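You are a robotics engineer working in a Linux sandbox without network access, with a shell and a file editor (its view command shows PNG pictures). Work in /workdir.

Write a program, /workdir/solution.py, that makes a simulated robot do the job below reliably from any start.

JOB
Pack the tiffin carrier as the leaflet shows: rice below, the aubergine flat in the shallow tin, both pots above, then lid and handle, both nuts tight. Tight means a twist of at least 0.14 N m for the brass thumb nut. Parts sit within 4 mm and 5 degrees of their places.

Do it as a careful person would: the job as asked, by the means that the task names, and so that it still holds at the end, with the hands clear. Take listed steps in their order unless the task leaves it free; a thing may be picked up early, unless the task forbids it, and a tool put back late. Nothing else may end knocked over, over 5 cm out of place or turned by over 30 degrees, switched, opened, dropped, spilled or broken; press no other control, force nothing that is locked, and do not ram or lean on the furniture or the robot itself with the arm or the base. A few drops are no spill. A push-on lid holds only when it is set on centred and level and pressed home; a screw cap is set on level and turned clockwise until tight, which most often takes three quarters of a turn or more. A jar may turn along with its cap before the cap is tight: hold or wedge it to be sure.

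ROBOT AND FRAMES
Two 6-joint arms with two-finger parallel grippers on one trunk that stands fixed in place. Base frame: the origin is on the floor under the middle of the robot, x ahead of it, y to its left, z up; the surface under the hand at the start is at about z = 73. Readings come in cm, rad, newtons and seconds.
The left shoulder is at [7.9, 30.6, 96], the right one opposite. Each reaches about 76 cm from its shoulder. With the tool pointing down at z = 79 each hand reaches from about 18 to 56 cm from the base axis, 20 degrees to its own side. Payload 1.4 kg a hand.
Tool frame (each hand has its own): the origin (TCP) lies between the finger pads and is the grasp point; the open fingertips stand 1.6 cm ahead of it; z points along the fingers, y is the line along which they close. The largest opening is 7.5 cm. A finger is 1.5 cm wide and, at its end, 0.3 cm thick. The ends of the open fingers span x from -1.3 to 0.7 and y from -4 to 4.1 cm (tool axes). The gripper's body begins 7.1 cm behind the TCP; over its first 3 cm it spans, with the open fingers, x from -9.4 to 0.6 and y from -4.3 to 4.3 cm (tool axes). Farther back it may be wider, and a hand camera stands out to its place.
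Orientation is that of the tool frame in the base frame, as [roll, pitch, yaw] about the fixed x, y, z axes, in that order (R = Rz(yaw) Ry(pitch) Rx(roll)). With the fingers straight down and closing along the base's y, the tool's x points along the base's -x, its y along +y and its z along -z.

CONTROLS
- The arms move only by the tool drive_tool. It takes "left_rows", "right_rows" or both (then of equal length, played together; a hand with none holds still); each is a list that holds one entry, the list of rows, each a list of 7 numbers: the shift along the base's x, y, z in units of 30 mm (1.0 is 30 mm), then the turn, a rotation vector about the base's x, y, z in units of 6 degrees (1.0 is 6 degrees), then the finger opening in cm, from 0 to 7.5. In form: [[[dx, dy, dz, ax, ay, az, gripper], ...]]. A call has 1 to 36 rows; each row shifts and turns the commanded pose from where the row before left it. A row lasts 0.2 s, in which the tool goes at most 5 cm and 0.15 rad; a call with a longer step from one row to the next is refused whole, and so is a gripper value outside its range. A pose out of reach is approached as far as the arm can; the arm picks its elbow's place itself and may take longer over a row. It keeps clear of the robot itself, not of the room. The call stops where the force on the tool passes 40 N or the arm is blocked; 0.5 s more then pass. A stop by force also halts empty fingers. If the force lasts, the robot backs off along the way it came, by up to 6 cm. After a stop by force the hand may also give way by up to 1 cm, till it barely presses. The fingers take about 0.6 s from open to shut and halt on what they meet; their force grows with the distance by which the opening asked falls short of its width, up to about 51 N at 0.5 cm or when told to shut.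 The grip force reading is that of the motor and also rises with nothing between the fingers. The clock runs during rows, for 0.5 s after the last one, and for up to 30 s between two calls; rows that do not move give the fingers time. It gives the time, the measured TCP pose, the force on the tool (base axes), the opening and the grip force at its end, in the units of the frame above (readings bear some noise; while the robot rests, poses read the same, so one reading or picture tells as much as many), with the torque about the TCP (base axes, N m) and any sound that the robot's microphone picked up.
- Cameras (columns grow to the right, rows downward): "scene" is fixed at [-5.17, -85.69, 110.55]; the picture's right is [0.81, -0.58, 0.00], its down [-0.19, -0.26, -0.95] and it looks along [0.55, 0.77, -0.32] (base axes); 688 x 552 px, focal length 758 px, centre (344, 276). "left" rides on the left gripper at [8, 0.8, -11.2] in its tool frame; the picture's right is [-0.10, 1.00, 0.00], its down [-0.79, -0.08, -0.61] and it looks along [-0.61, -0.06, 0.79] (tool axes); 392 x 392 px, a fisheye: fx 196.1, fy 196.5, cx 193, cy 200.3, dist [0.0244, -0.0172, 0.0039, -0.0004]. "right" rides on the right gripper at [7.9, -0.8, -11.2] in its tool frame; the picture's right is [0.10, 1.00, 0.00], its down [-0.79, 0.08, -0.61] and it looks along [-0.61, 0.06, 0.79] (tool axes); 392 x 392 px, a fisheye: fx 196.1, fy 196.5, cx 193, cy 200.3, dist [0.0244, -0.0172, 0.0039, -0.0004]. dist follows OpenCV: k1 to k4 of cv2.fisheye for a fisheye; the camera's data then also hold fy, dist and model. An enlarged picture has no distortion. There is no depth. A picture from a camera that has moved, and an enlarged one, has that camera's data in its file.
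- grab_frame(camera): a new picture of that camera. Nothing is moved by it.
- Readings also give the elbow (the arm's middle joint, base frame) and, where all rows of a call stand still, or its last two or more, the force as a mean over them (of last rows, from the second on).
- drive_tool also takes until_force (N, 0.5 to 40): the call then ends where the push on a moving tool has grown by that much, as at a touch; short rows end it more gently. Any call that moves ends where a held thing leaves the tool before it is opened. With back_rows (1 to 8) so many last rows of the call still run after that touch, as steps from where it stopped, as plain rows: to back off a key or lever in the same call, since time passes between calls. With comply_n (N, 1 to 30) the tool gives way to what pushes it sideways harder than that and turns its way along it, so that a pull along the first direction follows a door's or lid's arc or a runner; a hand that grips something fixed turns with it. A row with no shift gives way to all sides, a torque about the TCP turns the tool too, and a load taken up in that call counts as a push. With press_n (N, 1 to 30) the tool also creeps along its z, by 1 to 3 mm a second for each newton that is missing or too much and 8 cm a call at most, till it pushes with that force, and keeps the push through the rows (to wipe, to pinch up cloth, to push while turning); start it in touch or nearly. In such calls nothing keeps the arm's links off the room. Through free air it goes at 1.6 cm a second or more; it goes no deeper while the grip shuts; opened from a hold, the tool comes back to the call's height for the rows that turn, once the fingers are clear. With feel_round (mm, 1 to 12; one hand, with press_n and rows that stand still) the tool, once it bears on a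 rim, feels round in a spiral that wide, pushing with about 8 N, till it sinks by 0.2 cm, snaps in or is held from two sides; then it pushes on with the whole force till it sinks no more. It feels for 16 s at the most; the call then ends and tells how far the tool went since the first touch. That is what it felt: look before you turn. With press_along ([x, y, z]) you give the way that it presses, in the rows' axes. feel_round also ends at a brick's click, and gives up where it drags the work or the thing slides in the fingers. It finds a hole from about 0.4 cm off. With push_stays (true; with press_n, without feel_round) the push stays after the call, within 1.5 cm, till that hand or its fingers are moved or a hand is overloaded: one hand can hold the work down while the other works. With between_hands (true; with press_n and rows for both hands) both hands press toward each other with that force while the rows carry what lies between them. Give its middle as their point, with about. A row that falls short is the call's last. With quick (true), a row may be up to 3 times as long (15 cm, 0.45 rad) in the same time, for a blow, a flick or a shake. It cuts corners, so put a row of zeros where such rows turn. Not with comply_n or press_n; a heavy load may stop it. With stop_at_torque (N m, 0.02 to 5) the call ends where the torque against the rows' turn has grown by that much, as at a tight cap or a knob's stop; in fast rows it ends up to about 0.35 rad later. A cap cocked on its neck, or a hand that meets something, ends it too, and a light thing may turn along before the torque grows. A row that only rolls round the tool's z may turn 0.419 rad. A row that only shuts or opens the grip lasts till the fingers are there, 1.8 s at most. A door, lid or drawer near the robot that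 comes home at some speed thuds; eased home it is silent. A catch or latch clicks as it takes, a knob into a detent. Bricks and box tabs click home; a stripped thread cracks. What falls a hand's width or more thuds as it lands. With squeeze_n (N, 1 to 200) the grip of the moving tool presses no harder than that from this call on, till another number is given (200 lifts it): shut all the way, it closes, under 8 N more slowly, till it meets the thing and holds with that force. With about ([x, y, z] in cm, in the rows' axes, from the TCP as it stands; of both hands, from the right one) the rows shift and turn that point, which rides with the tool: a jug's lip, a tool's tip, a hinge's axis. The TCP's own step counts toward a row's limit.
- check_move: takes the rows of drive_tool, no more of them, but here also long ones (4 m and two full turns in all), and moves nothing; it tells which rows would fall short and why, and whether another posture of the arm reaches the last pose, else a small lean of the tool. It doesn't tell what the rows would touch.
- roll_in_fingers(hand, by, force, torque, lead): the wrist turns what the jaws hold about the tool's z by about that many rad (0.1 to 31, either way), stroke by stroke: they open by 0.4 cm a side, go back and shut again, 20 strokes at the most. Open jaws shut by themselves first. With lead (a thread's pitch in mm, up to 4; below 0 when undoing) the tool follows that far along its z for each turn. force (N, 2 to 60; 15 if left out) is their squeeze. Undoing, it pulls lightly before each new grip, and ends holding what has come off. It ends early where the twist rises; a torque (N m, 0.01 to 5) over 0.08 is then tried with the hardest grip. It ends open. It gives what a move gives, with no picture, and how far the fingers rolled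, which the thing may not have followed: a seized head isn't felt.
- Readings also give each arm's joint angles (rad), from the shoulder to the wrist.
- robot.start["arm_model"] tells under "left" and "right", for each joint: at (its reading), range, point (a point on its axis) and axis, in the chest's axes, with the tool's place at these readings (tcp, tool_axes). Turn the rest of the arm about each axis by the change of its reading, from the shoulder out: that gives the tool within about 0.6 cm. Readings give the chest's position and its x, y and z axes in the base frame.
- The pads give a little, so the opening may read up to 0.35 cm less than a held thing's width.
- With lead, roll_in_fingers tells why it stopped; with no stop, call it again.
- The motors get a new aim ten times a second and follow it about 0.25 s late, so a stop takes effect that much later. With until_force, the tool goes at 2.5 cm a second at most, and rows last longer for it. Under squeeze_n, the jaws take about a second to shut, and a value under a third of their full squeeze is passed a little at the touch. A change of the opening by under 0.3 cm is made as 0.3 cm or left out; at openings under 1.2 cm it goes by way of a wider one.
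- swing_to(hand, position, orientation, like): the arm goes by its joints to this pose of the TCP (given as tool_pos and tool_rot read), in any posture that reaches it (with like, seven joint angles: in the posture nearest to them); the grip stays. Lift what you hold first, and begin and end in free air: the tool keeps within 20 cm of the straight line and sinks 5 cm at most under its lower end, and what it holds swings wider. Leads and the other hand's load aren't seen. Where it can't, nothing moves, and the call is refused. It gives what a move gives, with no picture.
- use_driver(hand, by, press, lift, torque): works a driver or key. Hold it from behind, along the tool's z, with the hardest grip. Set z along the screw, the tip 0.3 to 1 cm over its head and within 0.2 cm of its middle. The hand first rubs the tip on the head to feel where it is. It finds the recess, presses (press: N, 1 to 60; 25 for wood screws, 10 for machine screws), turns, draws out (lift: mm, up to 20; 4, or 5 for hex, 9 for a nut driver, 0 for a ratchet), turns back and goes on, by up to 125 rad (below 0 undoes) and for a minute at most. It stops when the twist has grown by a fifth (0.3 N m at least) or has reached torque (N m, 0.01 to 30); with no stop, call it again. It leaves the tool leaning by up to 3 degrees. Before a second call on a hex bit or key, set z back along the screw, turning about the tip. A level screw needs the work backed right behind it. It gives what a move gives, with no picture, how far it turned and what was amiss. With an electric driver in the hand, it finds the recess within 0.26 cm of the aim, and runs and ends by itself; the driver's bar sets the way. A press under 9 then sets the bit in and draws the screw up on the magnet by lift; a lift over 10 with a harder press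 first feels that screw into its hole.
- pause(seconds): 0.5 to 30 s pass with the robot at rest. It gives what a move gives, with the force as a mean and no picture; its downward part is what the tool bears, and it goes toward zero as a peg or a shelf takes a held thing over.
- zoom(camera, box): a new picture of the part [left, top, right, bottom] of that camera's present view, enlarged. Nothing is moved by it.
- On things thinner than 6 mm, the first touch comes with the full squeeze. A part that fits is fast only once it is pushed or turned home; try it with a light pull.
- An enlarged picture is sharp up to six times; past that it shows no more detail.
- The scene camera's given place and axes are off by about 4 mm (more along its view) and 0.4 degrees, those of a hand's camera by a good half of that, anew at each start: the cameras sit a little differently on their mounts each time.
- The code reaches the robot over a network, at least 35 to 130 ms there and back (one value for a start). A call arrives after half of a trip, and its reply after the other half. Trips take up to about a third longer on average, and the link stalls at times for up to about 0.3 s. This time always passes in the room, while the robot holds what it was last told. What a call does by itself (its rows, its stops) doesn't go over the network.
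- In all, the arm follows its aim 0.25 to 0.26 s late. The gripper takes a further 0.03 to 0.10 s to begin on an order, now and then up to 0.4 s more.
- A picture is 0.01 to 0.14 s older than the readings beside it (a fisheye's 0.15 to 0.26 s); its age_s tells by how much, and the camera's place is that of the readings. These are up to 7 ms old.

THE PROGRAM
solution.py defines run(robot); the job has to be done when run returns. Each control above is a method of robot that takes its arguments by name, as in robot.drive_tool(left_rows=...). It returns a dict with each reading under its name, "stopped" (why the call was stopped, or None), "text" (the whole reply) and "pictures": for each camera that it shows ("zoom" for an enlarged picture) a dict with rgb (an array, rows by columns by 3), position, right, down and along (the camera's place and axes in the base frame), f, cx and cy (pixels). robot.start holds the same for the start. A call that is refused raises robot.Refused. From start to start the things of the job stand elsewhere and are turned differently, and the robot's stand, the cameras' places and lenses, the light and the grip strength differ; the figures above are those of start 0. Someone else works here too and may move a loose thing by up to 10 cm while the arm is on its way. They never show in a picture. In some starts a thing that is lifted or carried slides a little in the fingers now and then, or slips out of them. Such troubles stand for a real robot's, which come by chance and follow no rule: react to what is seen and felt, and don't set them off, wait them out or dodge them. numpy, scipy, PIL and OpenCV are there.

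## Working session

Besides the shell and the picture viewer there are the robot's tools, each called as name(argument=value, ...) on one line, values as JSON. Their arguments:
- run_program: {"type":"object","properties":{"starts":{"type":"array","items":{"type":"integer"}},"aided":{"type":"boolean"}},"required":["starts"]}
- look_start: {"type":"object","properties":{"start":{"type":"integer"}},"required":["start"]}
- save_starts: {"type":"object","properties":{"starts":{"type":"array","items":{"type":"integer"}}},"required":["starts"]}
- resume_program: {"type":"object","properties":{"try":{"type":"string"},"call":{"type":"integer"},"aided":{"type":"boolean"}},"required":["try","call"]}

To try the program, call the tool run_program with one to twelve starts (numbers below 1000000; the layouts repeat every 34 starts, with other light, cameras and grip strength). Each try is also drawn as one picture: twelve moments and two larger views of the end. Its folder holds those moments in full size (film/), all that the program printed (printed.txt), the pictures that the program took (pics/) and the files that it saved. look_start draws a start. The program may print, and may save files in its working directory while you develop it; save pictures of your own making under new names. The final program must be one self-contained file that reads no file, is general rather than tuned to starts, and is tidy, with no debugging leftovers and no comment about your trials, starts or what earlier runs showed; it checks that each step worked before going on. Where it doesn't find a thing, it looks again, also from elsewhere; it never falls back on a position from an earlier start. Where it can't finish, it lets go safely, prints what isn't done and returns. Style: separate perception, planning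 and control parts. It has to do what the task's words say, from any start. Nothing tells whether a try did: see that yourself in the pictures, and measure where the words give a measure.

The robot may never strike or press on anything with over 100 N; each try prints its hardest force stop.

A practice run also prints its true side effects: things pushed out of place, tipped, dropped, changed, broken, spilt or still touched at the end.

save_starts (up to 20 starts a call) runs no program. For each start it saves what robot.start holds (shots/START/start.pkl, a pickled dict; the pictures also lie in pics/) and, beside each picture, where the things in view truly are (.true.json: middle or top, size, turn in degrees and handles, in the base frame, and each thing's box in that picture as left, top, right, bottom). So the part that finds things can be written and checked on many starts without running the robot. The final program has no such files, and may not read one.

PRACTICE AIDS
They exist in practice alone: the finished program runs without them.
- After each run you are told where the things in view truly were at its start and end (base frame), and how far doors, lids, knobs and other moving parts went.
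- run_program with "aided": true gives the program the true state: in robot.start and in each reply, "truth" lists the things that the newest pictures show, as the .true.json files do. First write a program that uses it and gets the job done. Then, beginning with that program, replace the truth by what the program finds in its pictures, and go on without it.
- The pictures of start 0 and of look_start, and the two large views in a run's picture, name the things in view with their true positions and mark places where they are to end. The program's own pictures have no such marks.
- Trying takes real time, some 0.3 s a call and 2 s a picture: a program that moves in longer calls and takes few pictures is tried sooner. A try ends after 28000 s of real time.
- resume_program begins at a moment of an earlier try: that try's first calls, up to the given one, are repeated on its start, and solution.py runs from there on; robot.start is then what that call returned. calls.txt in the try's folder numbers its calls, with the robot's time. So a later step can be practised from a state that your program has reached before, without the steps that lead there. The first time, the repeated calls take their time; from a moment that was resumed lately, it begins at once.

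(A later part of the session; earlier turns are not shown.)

```bash
cd /workdir; cat src/30_fit.py src/32_estimate.py
```

```text
# =============================================================================
# Perception: pictures, and fitting a shape's outline to them
# =============================================================================

FAINT_EDGE, CLEAR_EDGE = 0.014, 0.05  # change of tone per pixel
COLOURED = ('aubergine', 'dal', 'chutney', 'brass')
BOARD_COLOUR = np.array([0.83, 1.0, 0.79])
STEPS = [twist(1e-4 * axis) for axis in np.eye(6)]


def ramp(value, zero, one):
    return np.clip((value - zero) / (one - zero), 0, 1)


def kept(method):
    """Makes a view work out a layer only once."""
    def recall(view, paint):
        if (method, paint) not in view.layers:
            view.layers[method, paint] = method(view, paint)
        return view.layers[method, paint]
    return recall


class View:
    """One picture with its lens. Pixel centres lie at whole numbers."""

    BINS = 8

    def __init__(self, picture, gains=1.0):
        self.rgb = np.ascontiguousarray(picture['rgb'])
        self.size = np.array(self.rgb.shape[1::-1])
        self.focal = np.array([picture['f'], picture.get('fy', picture['f'])])
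        self.centre = np.array([picture['cx'], picture['cy']]) - 0.5
        self.lens = np.r_[picture['dist'][::-1], 1] if picture.get('model') == 'fisheye' else None
        axes = np.c_[picture['right'], picture['down'], picture['along']]
        self.reading = pose(picture['position'], rot(rotvec(axes)))
        self.smooth = cv2.GaussianBlur((self.rgb * gains).astype(np.float32), (0, 0), 0.9)
        self.layers = {}

    def project(self, points):
        """Pixels of points in the camera's frame, and which are in the picture."""
        across = np.hypot(points[..., 0], points[..., 1]) + 1e-9
        if self.lens is None:
            ahead = points[..., 2] > 0.1 * across
            scale = 1 / np.where(ahead, points[..., 2], 1)
        else:
            angle = np.minimum(np.arctan2(across, points[..., 2]), 1.5)
            ahead = angle < 1.03
            scale = angle * np.polyval(self.lens, angle * angle) / across
        pixels = points[..., :2] * scale[..., None] * self.focal + self.centre
        return pixels, ahead & ((pixels > 2) & (pixels < self.size - 3)).all(-1)

    def rays(self, pixels):
        flat = (np.asarray(pixels, float) - self.centre) / self.focal
        if self.lens is None:
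            return unit(np.concatenate([flat, np.ones_like(flat[..., :1])], -1))
        angle = radius = np.linalg.norm(flat, axis=-1, keepdims=True)
        for _ in range(4):
            angle = radius / np.polyval(self.lens, angle * angle)
        return np.concatenate([unit(flat) * np.sin(angle), np.cos(angle)], -1)

    @kept
    def paint(self, name):
        """How much each pixel looks like a material, from 0 to 1."""
        red, green, blue = np.moveaxis(np.log(self.smooth + 4), -1, 0)
        warm, gold = red - green, green - blue
        if name == 'green':
            return ramp(0.5 * gold.clip(max=0.35) - warm, 0.04, 0.2) * ramp(green, 3.0, 3.5)
        if name == 'board':
            return self.filled(self.paint('green'))
        if name == 'aubergine':
            return ramp(warm + gold, 1.0, 1.7) * ramp(gold, 0.45, 0.8)
        if name == 'dal':
            return ramp(gold, 0.65, 1.1) * ramp(warm, 0.6, 0.42)
        if name == 'chutney':
            return ramp(warm, 0.45, 0.9) * ramp(gold, 1.0, 0.7)
        if name == 'brass':
            glare = ramp(gold, 0.1, 0.2) * ramp(green, 5.25, 5.4)
            return np.maximum(ramp(gold, 0.5, 0.8) * ramp(gold - warm, 0.4, 0.7), glare)
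        grey = ramp(np.hypot(2 * (warm - 0.07), gold - 0.08), 0.4, 0.22)
        if name == 'china':
            return grey * ramp(green, 4.5, 4.9)
        if name == 'empty':
            return grey - self.paint('rice')
        if name == 'rice':
            light = self.smooth[..., 1]
            grain = abs(cv2.GaussianBlur(light, (0, 0), 1.2) - cv2.GaussianBlur(light, (0, 0), 3))
            grain = cv2.medianBlur((20 * grain).clip(0, 255).astype(np.uint8), 21) / np.float32(20)
            return grey * ramp(green, 4.3, 4.7) * ramp(grain, 0.5, 1.0)
        return grey if name == 'steel' else np.ones_like(grey)

    def filled(self, layer):
        """A layer whose largest patch is made convex, so that what lies on it leaves no edges."""
        solid = (layer > 0.6).astype(np.uint8)
        contours = cv2.findContours(solid, cv2.RETR_EXTERNAL, cv2.CHAIN_APPROX_NONE)[0]
        if not contours:
            return layer
        rays = self.rays(max(contours, key=cv2.contourArea)[:, 0])
        flat = (rays[:, :2] / rays[:, 2:].clip(0.05)).astype(np.float32)
        hull = rays[cv2.convexHull(flat, returnPoints=False)[:, 0]]
        border = np.linspace(hull, np.roll(hull, -1, 0), 16, axis=1).reshape(-1, 3)
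        patch = cv2.fillPoly(0 * layer, [self.project(border)[0].round().astype(np.int32)], 1)
        return np.maximum(layer, cv2.erode(patch, np.ones((5, 5), np.uint8)))

    @kept
    def tones(self, paint):
        """Layers whose changes mark edges. As logarithms, they keep their contrast in shade."""
        return blend(np.log(self.smooth + 12), paint, paint and self.paint(paint))

    def profiles(self, paint, lines):
        """The tones along lines of pixels, each against the mean of its line."""
        colours = sample(self.smooth, lines) + 12
        return blend(colours / colours.mean(1, keepdims=True), paint,
                     paint and sample(self.paint(paint), lines))

    @kept
    def edge_distances(self, paint):
        """For each direction, how far every pixel is from an edge that faces that way."""
        strength, facing = gradients(self.tones(paint))
        edges = cv2.Canny((1e4 * strength * np.cos(facing)).astype(np.int16),
                          (1e4 * strength * np.sin(facing)).astype(np.int16),
                          1e4 * FAINT_EDGE, 2e4 * FAINT_EDGE, L2gradient=True) > 0
        layers = [edges & (np.cos(2 * (facing - k * np.pi / self.BINS)) > 0.75)
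                  for k in range(self.BINS)]
        return np.array([cv2.distanceTransform((~layer).astype(np.uint8), cv2.DIST_L2, 3)
                         for layer in layers]).clip(0, 999).astype(np.float16)


def blend(colours, name, paint):
    """The layers in which the edges of a thing of some paint show best."""
    red, green, blue = np.moveaxis(colours, -1, 0)
    light = (red + green + blue) / 3
    if name is None:
        return np.dstack([light, 2 * (red - green), green - blue])
    return np.dstack([0.7 * light * (name in COLOURED), 1.5 * paint])


def gradients(layers):
    """Strength and direction of the change in a picture of several layers."""
    dx = cv2.Sobel(layers, cv2.CV_32F, 1, 0, scale=1 / 8)
    dy = cv2.Sobel(layers, cv2.CV_32F, 0, 1, scale=1 / 8)
    cosine, sine = (dx * dx - dy * dy).sum(-1), (2 * dx * dy).sum(-1)
    return np.hypot(cosine, sine) ** 0.5, np.arctan2(sine, cosine) / 2


def sample(layers, pixels):
    pixels = pixels.astype(np.float32)
    return cv2.remap(layers, pixels[..., 0], pixels[..., 1], cv2.INTER_LINEAR,
                     borderMode=cv2.BORDER_REPLICATE)


class Trace:
    """The part of a shape's outline and face that a picture shows."""

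    def __init__(self, view, shape, placed, screens):
        self.view, self.placed, self.paint = view, placed, shape.paint
        self.layer = shape.paint if shape.paint in (*COLOURED, 'board') else None
        eye = inverse(placed)[:3, 3]
        points, tangents, curves = shape.outline(eye)
        facing = np.r_[~shape.hides(eye, points, -0.03), np.ones(len(shape.face), bool)]
        points = np.vstack([points, shape.face])
        pixels, seen = view.project(carry(placed, points))
        seen &= facing
        for screen, frame, margin in screens:
            local = inverse(frame) @ placed
            seen[seen] = ~screen.hides(carry(local, eye), carry(local, points[seen]), margin)
        self.share, self.face = seen.sum() / max(facing.sum(), 1), shape.face[seen[len(curves):]]
        seen = np.flatnonzero(seen[:len(curves)])
        self.points, self.pixels, self.curves = points[seen], pixels[seen], curves[seen]
        self.along = unit(self.shift(self.points + 0.01 * tangents[seen]))
        self.normals = np.c_[-self.along[:, 1], self.along[:, 0]]
        # Pixels moved per unit of the shape's own twist.
        self.motion = np.stack([self.shift(carry(step, self.points)) / 1e-4 for step in STEPS], -1)

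    def shift(self, points):
        return self.view.project(carry(self.placed, points))[0] - self.pixels

    def cells(self, points, twists):
        moved = points + twists[:, None, :3] + np.cross(twists[:, None, 3:], points)
        pixels, shown = self.view.project(carry(self.placed, moved))
        pixels = np.where(shown[..., None], pixels + 0.5, 0).astype(int)
        return pixels[..., 1], pixels[..., 0], shown

    def nearness(self, twists, tolerance, stride=1):
        """For each twist, the share of the outline that comes near an edge."""
        rows, columns, shown = self.cells(self.points[::stride], twists)
        facing = np.arctan2(self.normals[::stride, 1], self.normals[::stride, 0])
        bins = np.round(facing / np.pi * View.BINS).astype(int) % View.BINS
        away = self.view.edge_distances(self.layer)[bins, rows, columns].astype(float)
        return np.where(shown, 1 / (1 + (away / tolerance) ** 3), 0.25).mean(1)

    def painted(self, twists):
        """For each twist, the share of the face that shows its paint."""
        if not len(self.face):
            return np.ones(len(twists))
        rows, columns, shown = self.cells(self.face, twists)
        return np.where(shown, self.view.paint(self.paint)[rows, columns], 0.5).mean(1)

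    def offsets(self, span):
        """Pixels from each outline point to its edge, and how clear that edge is."""
        steps = np.arange(-span - 1, span + 1.1, 0.5)
        line = self.pixels[:, None] + steps[:, None] * self.normals[:, None]
        lines = np.hstack([line + side * self.along[:, None] for side in (-0.7, 0.7)])
        one, other = np.hsplit(self.view.profiles(self.layer, lines), 2)
        tones = (one + other) / 2
        change = np.linalg.norm(tones[:, 2:] - tones[:, :-2], axis=-1)
        before, peak, after = change[:, :-2], change[:, 1:-1], change[:, 2:]
        slant = np.linalg.norm(one - other, axis=-1)[:, 2:-2] / 1.4
        place = steps[2:-2] + 0.25 * (after - before) / np.maximum(2 * peak - before - after, 1e-9)
        found = (peak >= before) & (peak > after) & (peak > FAINT_EDGE) & (slant < 0.7 * peak)
        merit = found * np.minimum(peak, 3 * CLEAR_EDGE) ** 0.5 * np.exp(-(steps[2:-2] / span) ** 2)
        best = np.arange(len(merit)), merit.argmax(1)
        return (np.where(found[best], place[best], 0),
                found[best] * np.minimum(peak[best] / CLEAR_EDGE, 1) ** 0.5)


class Fit:
    """A shape's pose in the frame of a camera, from one picture.

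    `guess` and `spread` are the expected pose and the covariance of its twist.
    `screens` lists (shape, pose, margin) of what may stand in the way.
    """

    def __init__(self, view, shape, guess, spread, screens=()):
        self.view, self.shape, self.screens = view, shape, screens
        self.guess, self.spread = guess, spread + 1e-9 * np.eye(6)
        self.stiffness = np.linalg.inv(self.spread)
        self.pose = guess
        self.quality = self.painted = self.share = self.surprise = 0
        self.information, self.pull = np.zeros((6, 6)), np.zeros(6)
        if self.search():
            self.refine()

    @property
    def merit(self):
        return self.quality + 0.5 * self.painted - 0.003 * self.surprise

    @property
    def good(self):
        """Enough to confirm a thing where it was expected."""
        return (self.quality > 0.42 and self.surprise < 60
                and (self.painted > 0.5 or self.shape.paint not in COLOURED))

    @property
    def convincing(self):
        """Enough to name a thing that was not expected."""
        return self.good and self.painted > 0.6 and self.merit > (1.05 if self.shape.paint == 'any' else 0.98)

    def trace(self):
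        trace = Trace(self.view, self.shape, self.pose, self.screens)
        return trace if len(trace.points) > 8 else None

    def search(self):
        """Sifts random poses from coarse to fine; tells whether the shape is in view."""
        random = np.random.default_rng(0)
        root = np.linalg.cholesky(self.spread)
        elite, tolerance = np.zeros((1, 6)), np.inf
        for stage in range(7):
            trace = self.trace()
            if not trace:
                return False
            motion = trace.motion.reshape(-1, 6) @ root
            sizes, directions = np.linalg.eigh(2 * motion.T @ motion / len(motion))
            sizes = np.sqrt(sizes.clip(1e-9))
            if sizes[-1] < 1:
                break
            width = np.minimum(1.2 if stage == 0 else 0.7, tolerance / sizes)
            tolerance = max(1.5, min(tolerance / 1.7, sizes[-1] / 4))
            count = 900 if stage == 0 and sizes[-1] > 6 else 250
            twists = np.vstack([elite, elite[random.integers(len(elite), size=count)]
                                + (random.normal(size=(count, 6)) * width) @ (root @ directions).T])
            strain = twists + untwist(inverse(self.guess) @ self.pose)
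            score = (trace.nearness(twists, tolerance, 1 + len(trace.points) // 130)
                     + 0.5 * trace.painted(twists) - 0.003 * ((strain @ self.stiffness) * strain).sum(1))
            poses = [self.pose @ twist(twists[k]) for k in np.argsort(-score)[:10]]
            self.pose = poses[0]
            elite = np.array([untwist(inverse(self.pose) @ other) for other in poses])
            if tolerance == 1.5 and stage:
                break
        return True

    def refine(self):
        """Robust least squares on the distances from the outline to the edges."""
        for span in (5, 3.5, 2.5, 2.5):
            trace = self.trace()
            if not trace:
                return
            slope = np.einsum('ni,nij->nj', trace.normals, trace.motion)
            offset, trust = trace.offsets(span)
            member = (trace.curves == np.unique(trace.curves)[:, None]).astype(float)
            strain = untwist(inverse(self.guess) @ self.pose)
            noise = np.hypot(0.7, self.shape.roughness * np.linalg.norm(slope[:, :3], axis=1))
            rows = np.c_[slope, offset] / noise[:, None]
            step = np.zeros(6)
            for _ in range(4):
                miss = rows[:, 6] - rows[:, :6] @ step
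                weight = trust / (1 + (miss * 2.5 / span) ** 2)
                # Blur and chamfers shift a whole curve, so each curve may have a bias.
                sums = member @ (rows * weight[:, None])
                normal = rows.T @ (rows * weight[:, None]) - sums.T @ (sums / (member @ weight + 3)[:, None])
                step = np.linalg.solve(normal[:6, :6] + self.stiffness,
                                       normal[:6, 6] - self.stiffness @ strain)
            self.pose = self.pose @ twist(step)
        self.quality = np.mean(trust * np.exp(-0.5 * (miss / 1.2) ** 2))
        self.painted, self.share = trace.painted(step[None])[0], trace.share
        self.surprise = (strain + step) @ self.stiffness @ (strain + step)
        self.information, self.pull = normal[:6, :6], normal[:6, 6] - normal[:6, :6] @ step


# =============================================================================
# Perception: one Kalman filter for the arms' errors and the things' places
# =============================================================================

class Hand:
    """Where a hand truly is: its reading, put right by errors of the shoulder and joints.

    A joint's error has a fixed offset, a sag under the arm's weight, a part
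    that drifts with the posture and some play.
    """

    DRIFT = np.array([0.1, 0.12, 0.15, 0.25, 0.25, 0.25]) * DEG
    SIZES = np.r_[1.0, 0.5, 0.5, np.repeat([0.6, 2.2, 2.2, 1.2, 1.2], 3) * DEG, DRIFT, DRIFT / 2]

    def __init__(self, side, linkage, slot):
        self.side, self.linkage, self.slot = side, linkage, slot
        self.errors = np.zeros(len(self.SIZES))
        self.reading = self.pose = self.sensitivity = self.opening = self.mount = None

    @property
    def shape(self):
        return hand_shape(round(self.opening, 2))

    def shoulder_error(self):
        return pose(self.linkage.base) @ twist(self.errors[:6]) @ pose(-self.linkage.base)

    def room(self, wanted):
        """For one true pose or many, the least angle that any joint has left."""
        angles = self.linkage.solve(inverse(self.shoulder_error()) @ wanted)[0] - self.errors[6:12]
        return np.minimum(angles - self.linkage.limits[:, 0], self.linkage.limits[:, 1] - angles).min(-1)

    def corrected(self, reading):
        """The true pose for a reading, and how it moves with each error."""
        _, axes, points = self.linkage.solve(reading)
        lever = (axes * np.cross(carry(reading, (-4, 0, -12)) - points, -EZ)).sum(1) / 30
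        mix = np.hstack([np.eye(6), np.diag(lever), np.eye(6), np.eye(6)])
        result = self.shoulder_error()
        for axis, point, error in zip(axes, points, mix @ self.errors[6:]):
            turn = rot(axis * error)
            result = result @ pose(point - turn @ point, turn)
        return result @ reading, np.c_[adjoint(pose(self.linkage.base)),
                                       np.c_[np.cross(points, axes), axes].T @ mix]

    def refresh(self):
        self.pose, self.sensitivity = self.corrected(self.reading)

    def reading_for(self, wanted):
        reading = wanted
        for _ in range(3):
            reading = reading @ inverse(self.corrected(reading)[0]) @ wanted
        return reading


class Body:
    """A thing or a camera; `local` is its pose in the frame of what carries it.

    Its `kind` is the shape that it had before other parts were joined to it.
    """

    def __init__(self, name, shape, slot):
        self.name, self.shape, self.kind, self.slot = name, shape, shape, slot
        self.local, self.parent, self.known = np.eye(4), None, False

    @property
    def pose(self):
        return self.local if self.parent is None else self.parent.pose @ self.local

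    @property
    def centre(self):
        return carry(self.pose, self.shape.middle)


class Estimate:
    """All that is believed about hands, cameras and things, with its covariance."""

    def __init__(self):
        self.hands, self.bodies = [], []
        self.covariance = np.zeros((0, 0))
        self.board, self.platter = self.add('board', BOARD), self.add('platter', PLATTER)

    @property
    def things(self):
        return [body for body in self.bodies if body.shape and body.known]

    @property
    def missing(self):
        return [body for body in self.bodies if not body.known]

    def load(self, hand):
        """The thing that a hand carries, if any."""
        return next((body for body in self.things if body.parent is hand), None)

    def extend(self, spread):
        old = len(self.covariance)
        self.covariance = np.pad(self.covariance, (0, len(spread)))
        self.covariance[old:, old:] = spread
        return slice(old, old + len(spread))

    def add_hand(self, side, linkage):
        self.hands.append(Hand(side, linkage, self.extend(np.diag(Hand.SIZES ** 2))))
        return self.hands[-1]

    def add(self, name, shape=None):
        self.bodies.append(Body(name, shape, self.extend(np.zeros((6, 6)))))
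        return self.bodies[-1]

    def sensitivity(self, item):
        """How an item's pose in the base frame moves with each unknown."""
        result = np.zeros((6, len(self.covariance)))
        while isinstance(item, Body):
            result[:, item.slot] = adjoint(item.pose)
            item = item.parent
        if item is not None:
            result[:, item.slot] = item.sensitivity
        return result

    def relation(self, item, other):
        return adjoint(inverse(item.pose)) @ (self.sensitivity(item) - self.sensitivity(other))

    def spread(self, item, other=None):
        """The covariance of an item's pose as seen from another."""
        relation = self.relation(item, other)
        return relation @ self.covariance @ relation.T

    def hand_moved(self, hand, reading, jolt=0.0):
        """Takes a new reading; what was known of drift and play fades with the way gone."""
        if hand.reading is not None:
            way = abs(hand.linkage.solve(reading)[0] - hand.linkage.solve(hand.reading)[0])
            way = way + 0.5 * way.max() + jolt
            keep = np.r_[np.ones(18), np.exp(-way / 1.5), np.exp(-way / 0.02)]
            hand.errors *= keep
            self.covariance[hand.slot] *= keep[:, None]
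            self.covariance[:, hand.slot] *= keep
            self.covariance[hand.slot, hand.slot] += np.diag((1 - keep ** 2) * Hand.SIZES ** 2)
        hand.reading = reading
        hand.refresh()

    def loosen(self, body, spread):
        """A body may have moved by about this much."""
        self.covariance[body.slot, body.slot] += spread

    def put(self, body, local, spread, parent=None):
        """Forgets where a body was."""
        body.local, body.parent, body.known = local, parent, True
        self.covariance[body.slot] = self.covariance[:, body.slot] = 0
        self.loosen(body, spread)

    def hand_over(self, body, parent):
        """A body is carried by another parent from now on."""
        change = np.eye(len(self.covariance))
        change[body.slot] = self.relation(body, parent)
        self.covariance = change @ self.covariance @ change.T
        body.local, body.parent = inverse(parent.pose) @ body.pose if parent else body.pose, parent

    def merge(self, body, whole, local):
        """A body has become a part of another."""
        whole.shape = whole.shape.joined(body.shape, local)
        self.bodies.remove(body)

    def correct(self, step):
        for hand in self.hands:
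            hand.errors += step[hand.slot]
            hand.refresh()
        for body in self.bodies:
            body.local = body.local @ twist(step[body.slot])

    def absorb(self, camera, item, fit):
        """Takes in a fit of a thing or a hand to a camera's picture."""
        sizes, directions = np.linalg.eigh(fit.information)
        sizes, directions = np.sqrt(sizes[sizes > 1e-3]), directions[:, sizes > 1e-3].T
        root = sizes[:, None] * directions
        noise = np.eye(len(root)) + root @ fit.shape.vagueness(inverse(fit.pose)[:3, 3]) @ root.T
        rows = root @ self.relation(item, camera)
        shared = self.covariance @ rows.T
        gain = shared @ np.linalg.inv(rows @ shared + noise)
        total = np.zeros(len(gain))
        for _ in range(2):
            offset = untwist(inverse(item.pose) @ camera.pose @ fit.pose)
            step = gain @ (root @ offset + directions @ fit.pull / sizes + rows @ total) - total
            self.correct(step)
            total += step
        self.covariance -= gain @ shared.T
        self.covariance = (self.covariance + self.covariance.T) / 2

    def floor(self, points):
        """The height of the table, or of what stands on it, under some points."""
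        heights = np.full(len(points), TABLE_Z)
        for body in self.things:
            if body.shape.floor and body.parent is None:
                local = carry(inverse(levelled(body.pose)), points) * (1, 1, 0) + EZ * (body.shape.floor - 0.05)
                level = body.pose[2, 3] + body.shape.floor
                heights = np.maximum(heights, level * (body.shape.distance(local) < 0))
        return heights

    def vacant(self, point):
        return all(body.shape.distance(carry(inverse(body.pose), point)) > 0
                   for body in self.things if body.shape not in FIXED)

    def screens(self, camera, shape, place, item=None):
        """What may hide parts of a shape at some place from a camera."""
        into = inverse(camera.pose)
        target = carry(into @ place, shape.middle)
        found = [(STAND, into, 0.5)]
        for other in self.hands + self.things:
            frame = into @ other.pose
            middle = carry(frame, other.shape.middle)
            nearest = target * np.clip(middle @ target / (target @ target), 0, 1)
            if other not in (item, self.board) and \
                    np.linalg.norm(middle - nearest) < other.shape.extent + shape.extent:
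                found.append((other.shape, frame, 0.1 if isinstance(other, Hand) else -0.03))
        return found
```

```bash
cd /workdir; cat src/34_eye.py
```

```text
# =============================================================================
# Perception: finding and following the things with a hand's camera
# =============================================================================

CELL = 0.3  # cm per cell of a view from above
DOUBTS = (0.35, 1.0)


def from_above(view, camera, layers, xs, ys, height):
    """A picture's layers laid on a level plane, and which cells the picture shows."""
    grid = np.dstack([*np.meshgrid(xs, ys), np.full((len(ys), len(xs)), height)])
    pixels, shown = view.project(carry(inverse(camera), grid))
    return sample(layers, pixels), shown


def gathered(layer, points, weights):
    """For each cell, the weighted mean of a layer at some points around it."""
    cells = np.round(points[:, :2] / CELL).astype(int)
    half = abs(cells).max()
    kernel = np.zeros((2 * half + 1, 2 * half + 1), np.float32)
    np.add.at(kernel, (half + cells[:, 1], half + cells[:, 0]), weights / len(points))
    return cv2.filter2D(layer, -1, kernel, borderType=cv2.BORDER_CONSTANT)


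def sightings(view, camera, shape, floor, xs, ys):
    """Places where a picture seems to show a shape upright, as (score, pose)."""
    level = shape.face[0, 2]
    layers = np.dstack([view.paint(shape.paint), view.tones(None)])
    layers, shown = from_above(view, camera, layers, xs, ys, floor + level)
    strength, facing = gradients(np.ascontiguousarray(layers[..., 1:]))
    strength = shown * ramp(strength, FAINT_EDGE, 2 * CLEAR_EDGE)
    cosine, sine, paint = strength * np.cos(2 * facing), strength * np.sin(2 * facing), shown * layers[..., 0]
    points, tangents, _ = shape.outline(1000 * EZ)
    keep = abs(points[:, 2] - level) < 0.5
    across = np.arctan2(tangents[keep, 0], -tangents[keep, 1])
    yaws = np.arange(0, np.pi, 5 * DEG) if shape.symmetry else [0.0]
    scores = []
    for yaw in yaws:
        turn = rot(EZ * yaw).T
        scores.append(gathered(cosine, points[keep] @ turn, np.cos(2 * (across + yaw)))
                      + gathered(sine, points[keep] @ turn, np.sin(2 * (across + yaw)))
                      + (0.5 if shape.paint in COLOURED else 0.2) * gathered(paint, shape.face @ turn, 1.0))
    best, found = np.max(scores, axis=0), []
    for _ in range(6):
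        row, column = np.unravel_index(best.argmax(), best.shape)
        if best[row, column] > 0.42:
            yaw = yaws[np.argmax([score[row, column] for score in scores])]
            found.append((best[row, column], upright(xs[column], ys[row], floor, yaw)))
        cv2.circle(best, (int(column), int(row)), int(max(shape.radius, 2.2) / CELL), 0, -1)
    return found


class Eye:
    """The camera of one hand. All that it sees goes into the estimate."""

    def __init__(self, robot, estimate, hand):
        self.robot, self.estimate, self.hand = robot, estimate, hand
        self.gains = np.ones(3)
        self.view = View(robot.start['pictures'][hand.side])
        hand.mount = inverse(hand.reading) @ self.view.reading
        self.camera = estimate.add('camera')
        estimate.put(self.camera, hand.mount, spread_of(0.2, 0.45, 0.3, 0.3), hand)

    def develop(self, picture):
        view = View(picture, self.gains)
        self.estimate.hand_moved(self.hand, view.reading @ inverse(self.hand.mount))
        return view

    def snap(self):
        side = self.hand.side
        self.view = self.develop(self.robot.grab_frame(camera=side)['pictures'][side])
        return self.view

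    def close_up(self, centre, radius):
        """An enlarged picture of the ball about a point."""
        towards = carry(inverse(self.camera.pose), centre)
        rim = unit(carry(pose(towards, tipping(towards)), ring(radius, 0, 16)))
        wanted = rim[:, :2] / rim[:, 2:].clip(0.5)
        low, high = wanted.min(0), wanted.max(0)
        pixel, half = self.view.project(np.r_[(low + high) / 2, 1])[0], 30.0
        # The enlarged picture is flat, and spans the corners of the box that is asked for.
        for _ in range(12):
            corners = self.view.rays(pixel + half * np.array(list(itertools.product(ENDS, ENDS))))
            corners = corners[:, :2] / corners[:, 2:].clip(0.2)
            scale = half / np.ptp(corners, axis=0).max()
            pixel = pixel + scale * (low + high - corners.min(0) - corners.max(0)) / 2
            half = max(33.0, (half + scale * (high - low).max()) / 2)
        half = min(half, self.view.size.min() / 2)
        pixel = pixel.clip(half, self.view.size - half)
        area = np.r_[pixel - half, pixel + half].round().astype(int).tolist()
        return self.develop(self.robot.zoom(camera=self.hand.side, box=area)['pictures']['zoom'])

    def fit(self, view, shape, place, spread, item=None):
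        return Fit(view, shape, inverse(self.camera.pose) @ place, spread,
                   self.estimate.screens(self.camera, shape, place, item))

    def track(self, view, item, doubts=()):
        """Fits a thing or the hand where it is expected, and takes in a good fit.

        `doubts` are distances by which it may have slid or tipped; one is believed if it fits far better.
        """
        spread, moved = self.estimate.spread(item, self.camera), None
        fit = self.fit(view, item.shape, item.pose, spread, item)
        for doubt in doubts:
            if fit.share > 0.3 and not (fit.good and fit.quality > 0.8):
                extra = item.shape.spread(doubt, doubt, *[doubt / np.hypot(item.shape.radius, 2) / DEG] * 2)
                wider = self.fit(view, item.shape, item.pose, spread + extra, item)
                if wider.good and wider.quality > 0.5 and wider.merit > fit.merit + 0.05 + 3 * item.shape.roughness:
                    fit, moved = wider, extra
        if moved is not None:
            self.estimate.loosen(item, moved)
        if fit.good:
            self.estimate.absorb(self.camera, item, fit)
        return fit

    def look(self):
        """Takes a picture and follows what is large enough in it; gives the fits by thing."""
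        view = self.snap()
        sizes = {body: body.shape.extent / np.linalg.norm(body.centre - self.camera.pose[:3, 3])
                 for body in self.estimate.things}
        return {body: self.track(view, body) for body in sorted(sizes, key=sizes.get, reverse=True)
                if sizes[body] > 0.07}

    def examine(self, body):
        return self.track(self.close_up(body.centre, body.shape.extent + 2), body, DOUBTS)

    def find_board(self):
        """Places the board on the green of the last picture."""
        xs, ys = np.arange(0.0, 100), np.arange(-80.0, 80)
        green, shown = from_above(self.view, self.camera.pose, self.view.paint('board'), xs, ys, BOARD_Z)
        cover = cv2.boxFilter(shown * (green - 0.3), -1, (2 * BOARD_HALF).astype(int).tolist())
        row, column = np.unravel_index(cover.argmax(), cover.shape)
        board = self.estimate.board
        self.estimate.put(board, upright(xs[column], ys[row], TABLE_Z), spread_of(2.5, 0.02, 0.02, 3))
        board.known = self.track(self.view, board).good

    def find_platter(self):
        platter = self.estimate.platter
        for _, place in [] if platter.known else self.leads(PLATTER)[:1]:
            fit = self.fit(self.view, PLATTER, place, PLATTER.spread(0.4, 0.6, 2, 3))
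            if fit.convincing and fit.quality > 0.75 and fit.share > 0.45:
                self.estimate.put(platter, place, PLATTER.spread(2, 0.02, 0.05, 5))
                self.estimate.absorb(self.camera, platter, fit)
                for body in self.estimate.things:
                    if body.shape not in FIXED and PLATTER.distance(carry(inverse(place), body.pose[:3, 3])) < 1.5:
                        body.known = False

    def calibrate(self):
        """Learns the camera's colour cast from the board and its mount from the fingers."""
        green = self.view.smooth[self.view.paint('green') > 0.5]
        if len(green) > 2000:
            self.gains *= BOARD_COLOUR / np.median(green / green[:, 1:2], axis=0)
        self.track(self.view, self.hand)

    def leads(self, shape):
        """Sightings of a shape on and round the board, and of a small one also on what stands high."""
        xs, ys = (np.arange(middle - half - 18, middle + half + 18, CELL)
                  for middle, half in zip(self.estimate.board.pose[:2, 3], BOARD_HALF))
        areas = [(BOARD_Z, xs, ys[abs(ys - self.camera.pose[1, 3]) < 40])]
        areas += [(body.pose[2, 3] + body.shape.floor, *body.pose[:2, 3:] + np.arange(-9, 9, CELL))
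                  for body in self.estimate.things if shape.paint in COLOURED and (body.shape.floor or 0) > 2]
        return [lead for area in areas for lead in sightings(self.view, self.camera.pose, shape, *area)]

    def sight_line(self, shape, place):
        return carry(place, shape.face[0] * EZ) - self.camera.pose[:3, 3]

    def recognise(self, view, shape, place):
        """Fits of a shape near a sighting, as (merit, fit, whether it stands flat)."""
        ray = self.sight_line(shape, place)
        face, ray = self.camera.pose[:3, 3] + ray, ray / ray[2]
        shift = adjoint(inverse(place) @ self.camera.pose)
        doubt = np.diag(shift @ self.estimate.spread(self.camera) @ shift.T)

        def attempt(guess, across, tilt, up):
            spread = shape.spread(across, 0.1, np.hypot(tilt, doubt[3:5].max() ** 0.5 / DEG), 3)
            along = ray @ guess[:3, :3]
            spread[:3, :3] += (up ** 2 + doubt[2]) * np.outer(along, along)
            return self.fit(view, shape, guess, spread)

        found, sure = [], False
        for height in np.unique(self.estimate.floor(face + disc(2.5, 0))):
            flat = pose(place[:3, 3] + ray * (height - place[2, 3]), place[:3, :3])
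            under = self.estimate.floor(carry(flat, ring(0.4 * shape.radius, 0, 8)))
            if under.max() == height:
                fit = attempt(flat, 0.4, 0.5, 0.1)
                found.append((fit.merit + 0.05, fit, True))
                sure |= under.min() > TABLE_Z and under.min() == height and fit.quality > 0.6
        if shape.paint in COLOURED and not sure:
            for axis in [EZ, *ring(0.5, 0.87, 6), *(ring(1, 0, 8) if shape is NUT else ())]:
                leaning = pose(face - axis * shape.height * (0.5 if shape is NUT else 1), tipping(axis))
                fit = attempt(leaning, 0.35, 11, 0.8)
                found.append((fit.merit - 0.04 * (1 - axis[2]), fit, False))
        return found

    def discover(self):
        """Searches the last picture for the things whose places are not known."""
        estimate = self.estimate
        self.find_platter()
        shapes = dict.fromkeys(body.shape for body in estimate.missing if body.shape not in FIXED)
        leads = [(score, shape, place) for shape in shapes for score, place in self.leads(shape)]
        leads = [lead[1:] for lead in sorted(leads, key=lambda lead: -lead[0] - 0.03 * lead[1].radius)]

        def aside(one, other):
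            return np.linalg.norm(np.cross(self.sight_line(*one), unit(self.sight_line(*other))))

        for lead in leads:
            shape, place = lead
            wanted = {body.shape: body for body in estimate.missing}
            if shape not in wanted or any(
                    aside(lead, (body.shape, body.pose)) < body.shape.face[:, 1].max() + 0.5
                    for body in estimate.things
                    if body.shape not in FIXED and not (body.shape.floor and shape.paint in COLOURED)):
                continue
            rough = self.fit(self.view, shape, place, shape.spread(0.4, 0.6, 2, 3))
            if rough.share < 0.7 or rough.merit < (0.6 if shape.paint in COLOURED else 0.7):
                continue
            close = self.close_up(carry(place, shape.middle), shape.extent + 1.5)
            found = [result for rival in leads
                     if rival[0] in wanted and aside(lead, rival) < 1.5 and rival[0].radius > 0.7 * shape.radius
                     for result in self.recognise(close, *rival)]
            # The dal in its pot may pass for a round, but no round passes for a pot.
            _, fit, flat = max(found, key=lambda result: result[0] - 0.15 * (result[1].shape is ROUND),
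                               default=(0, None, False))
            if fit and fit.convincing and estimate.vacant(carry(self.camera.pose @ fit.pose, fit.shape.middle)):
                spread = fit.shape.spread(2, 0.02, 0.05, 5) if flat else fit.shape.spread(1, 1, 11, 0)
                estimate.put(wanted[fit.shape], self.camera.pose @ (fit.guess if flat else fit.pose), spread)
                estimate.absorb(self.camera, wanted[fit.shape], fit)
```

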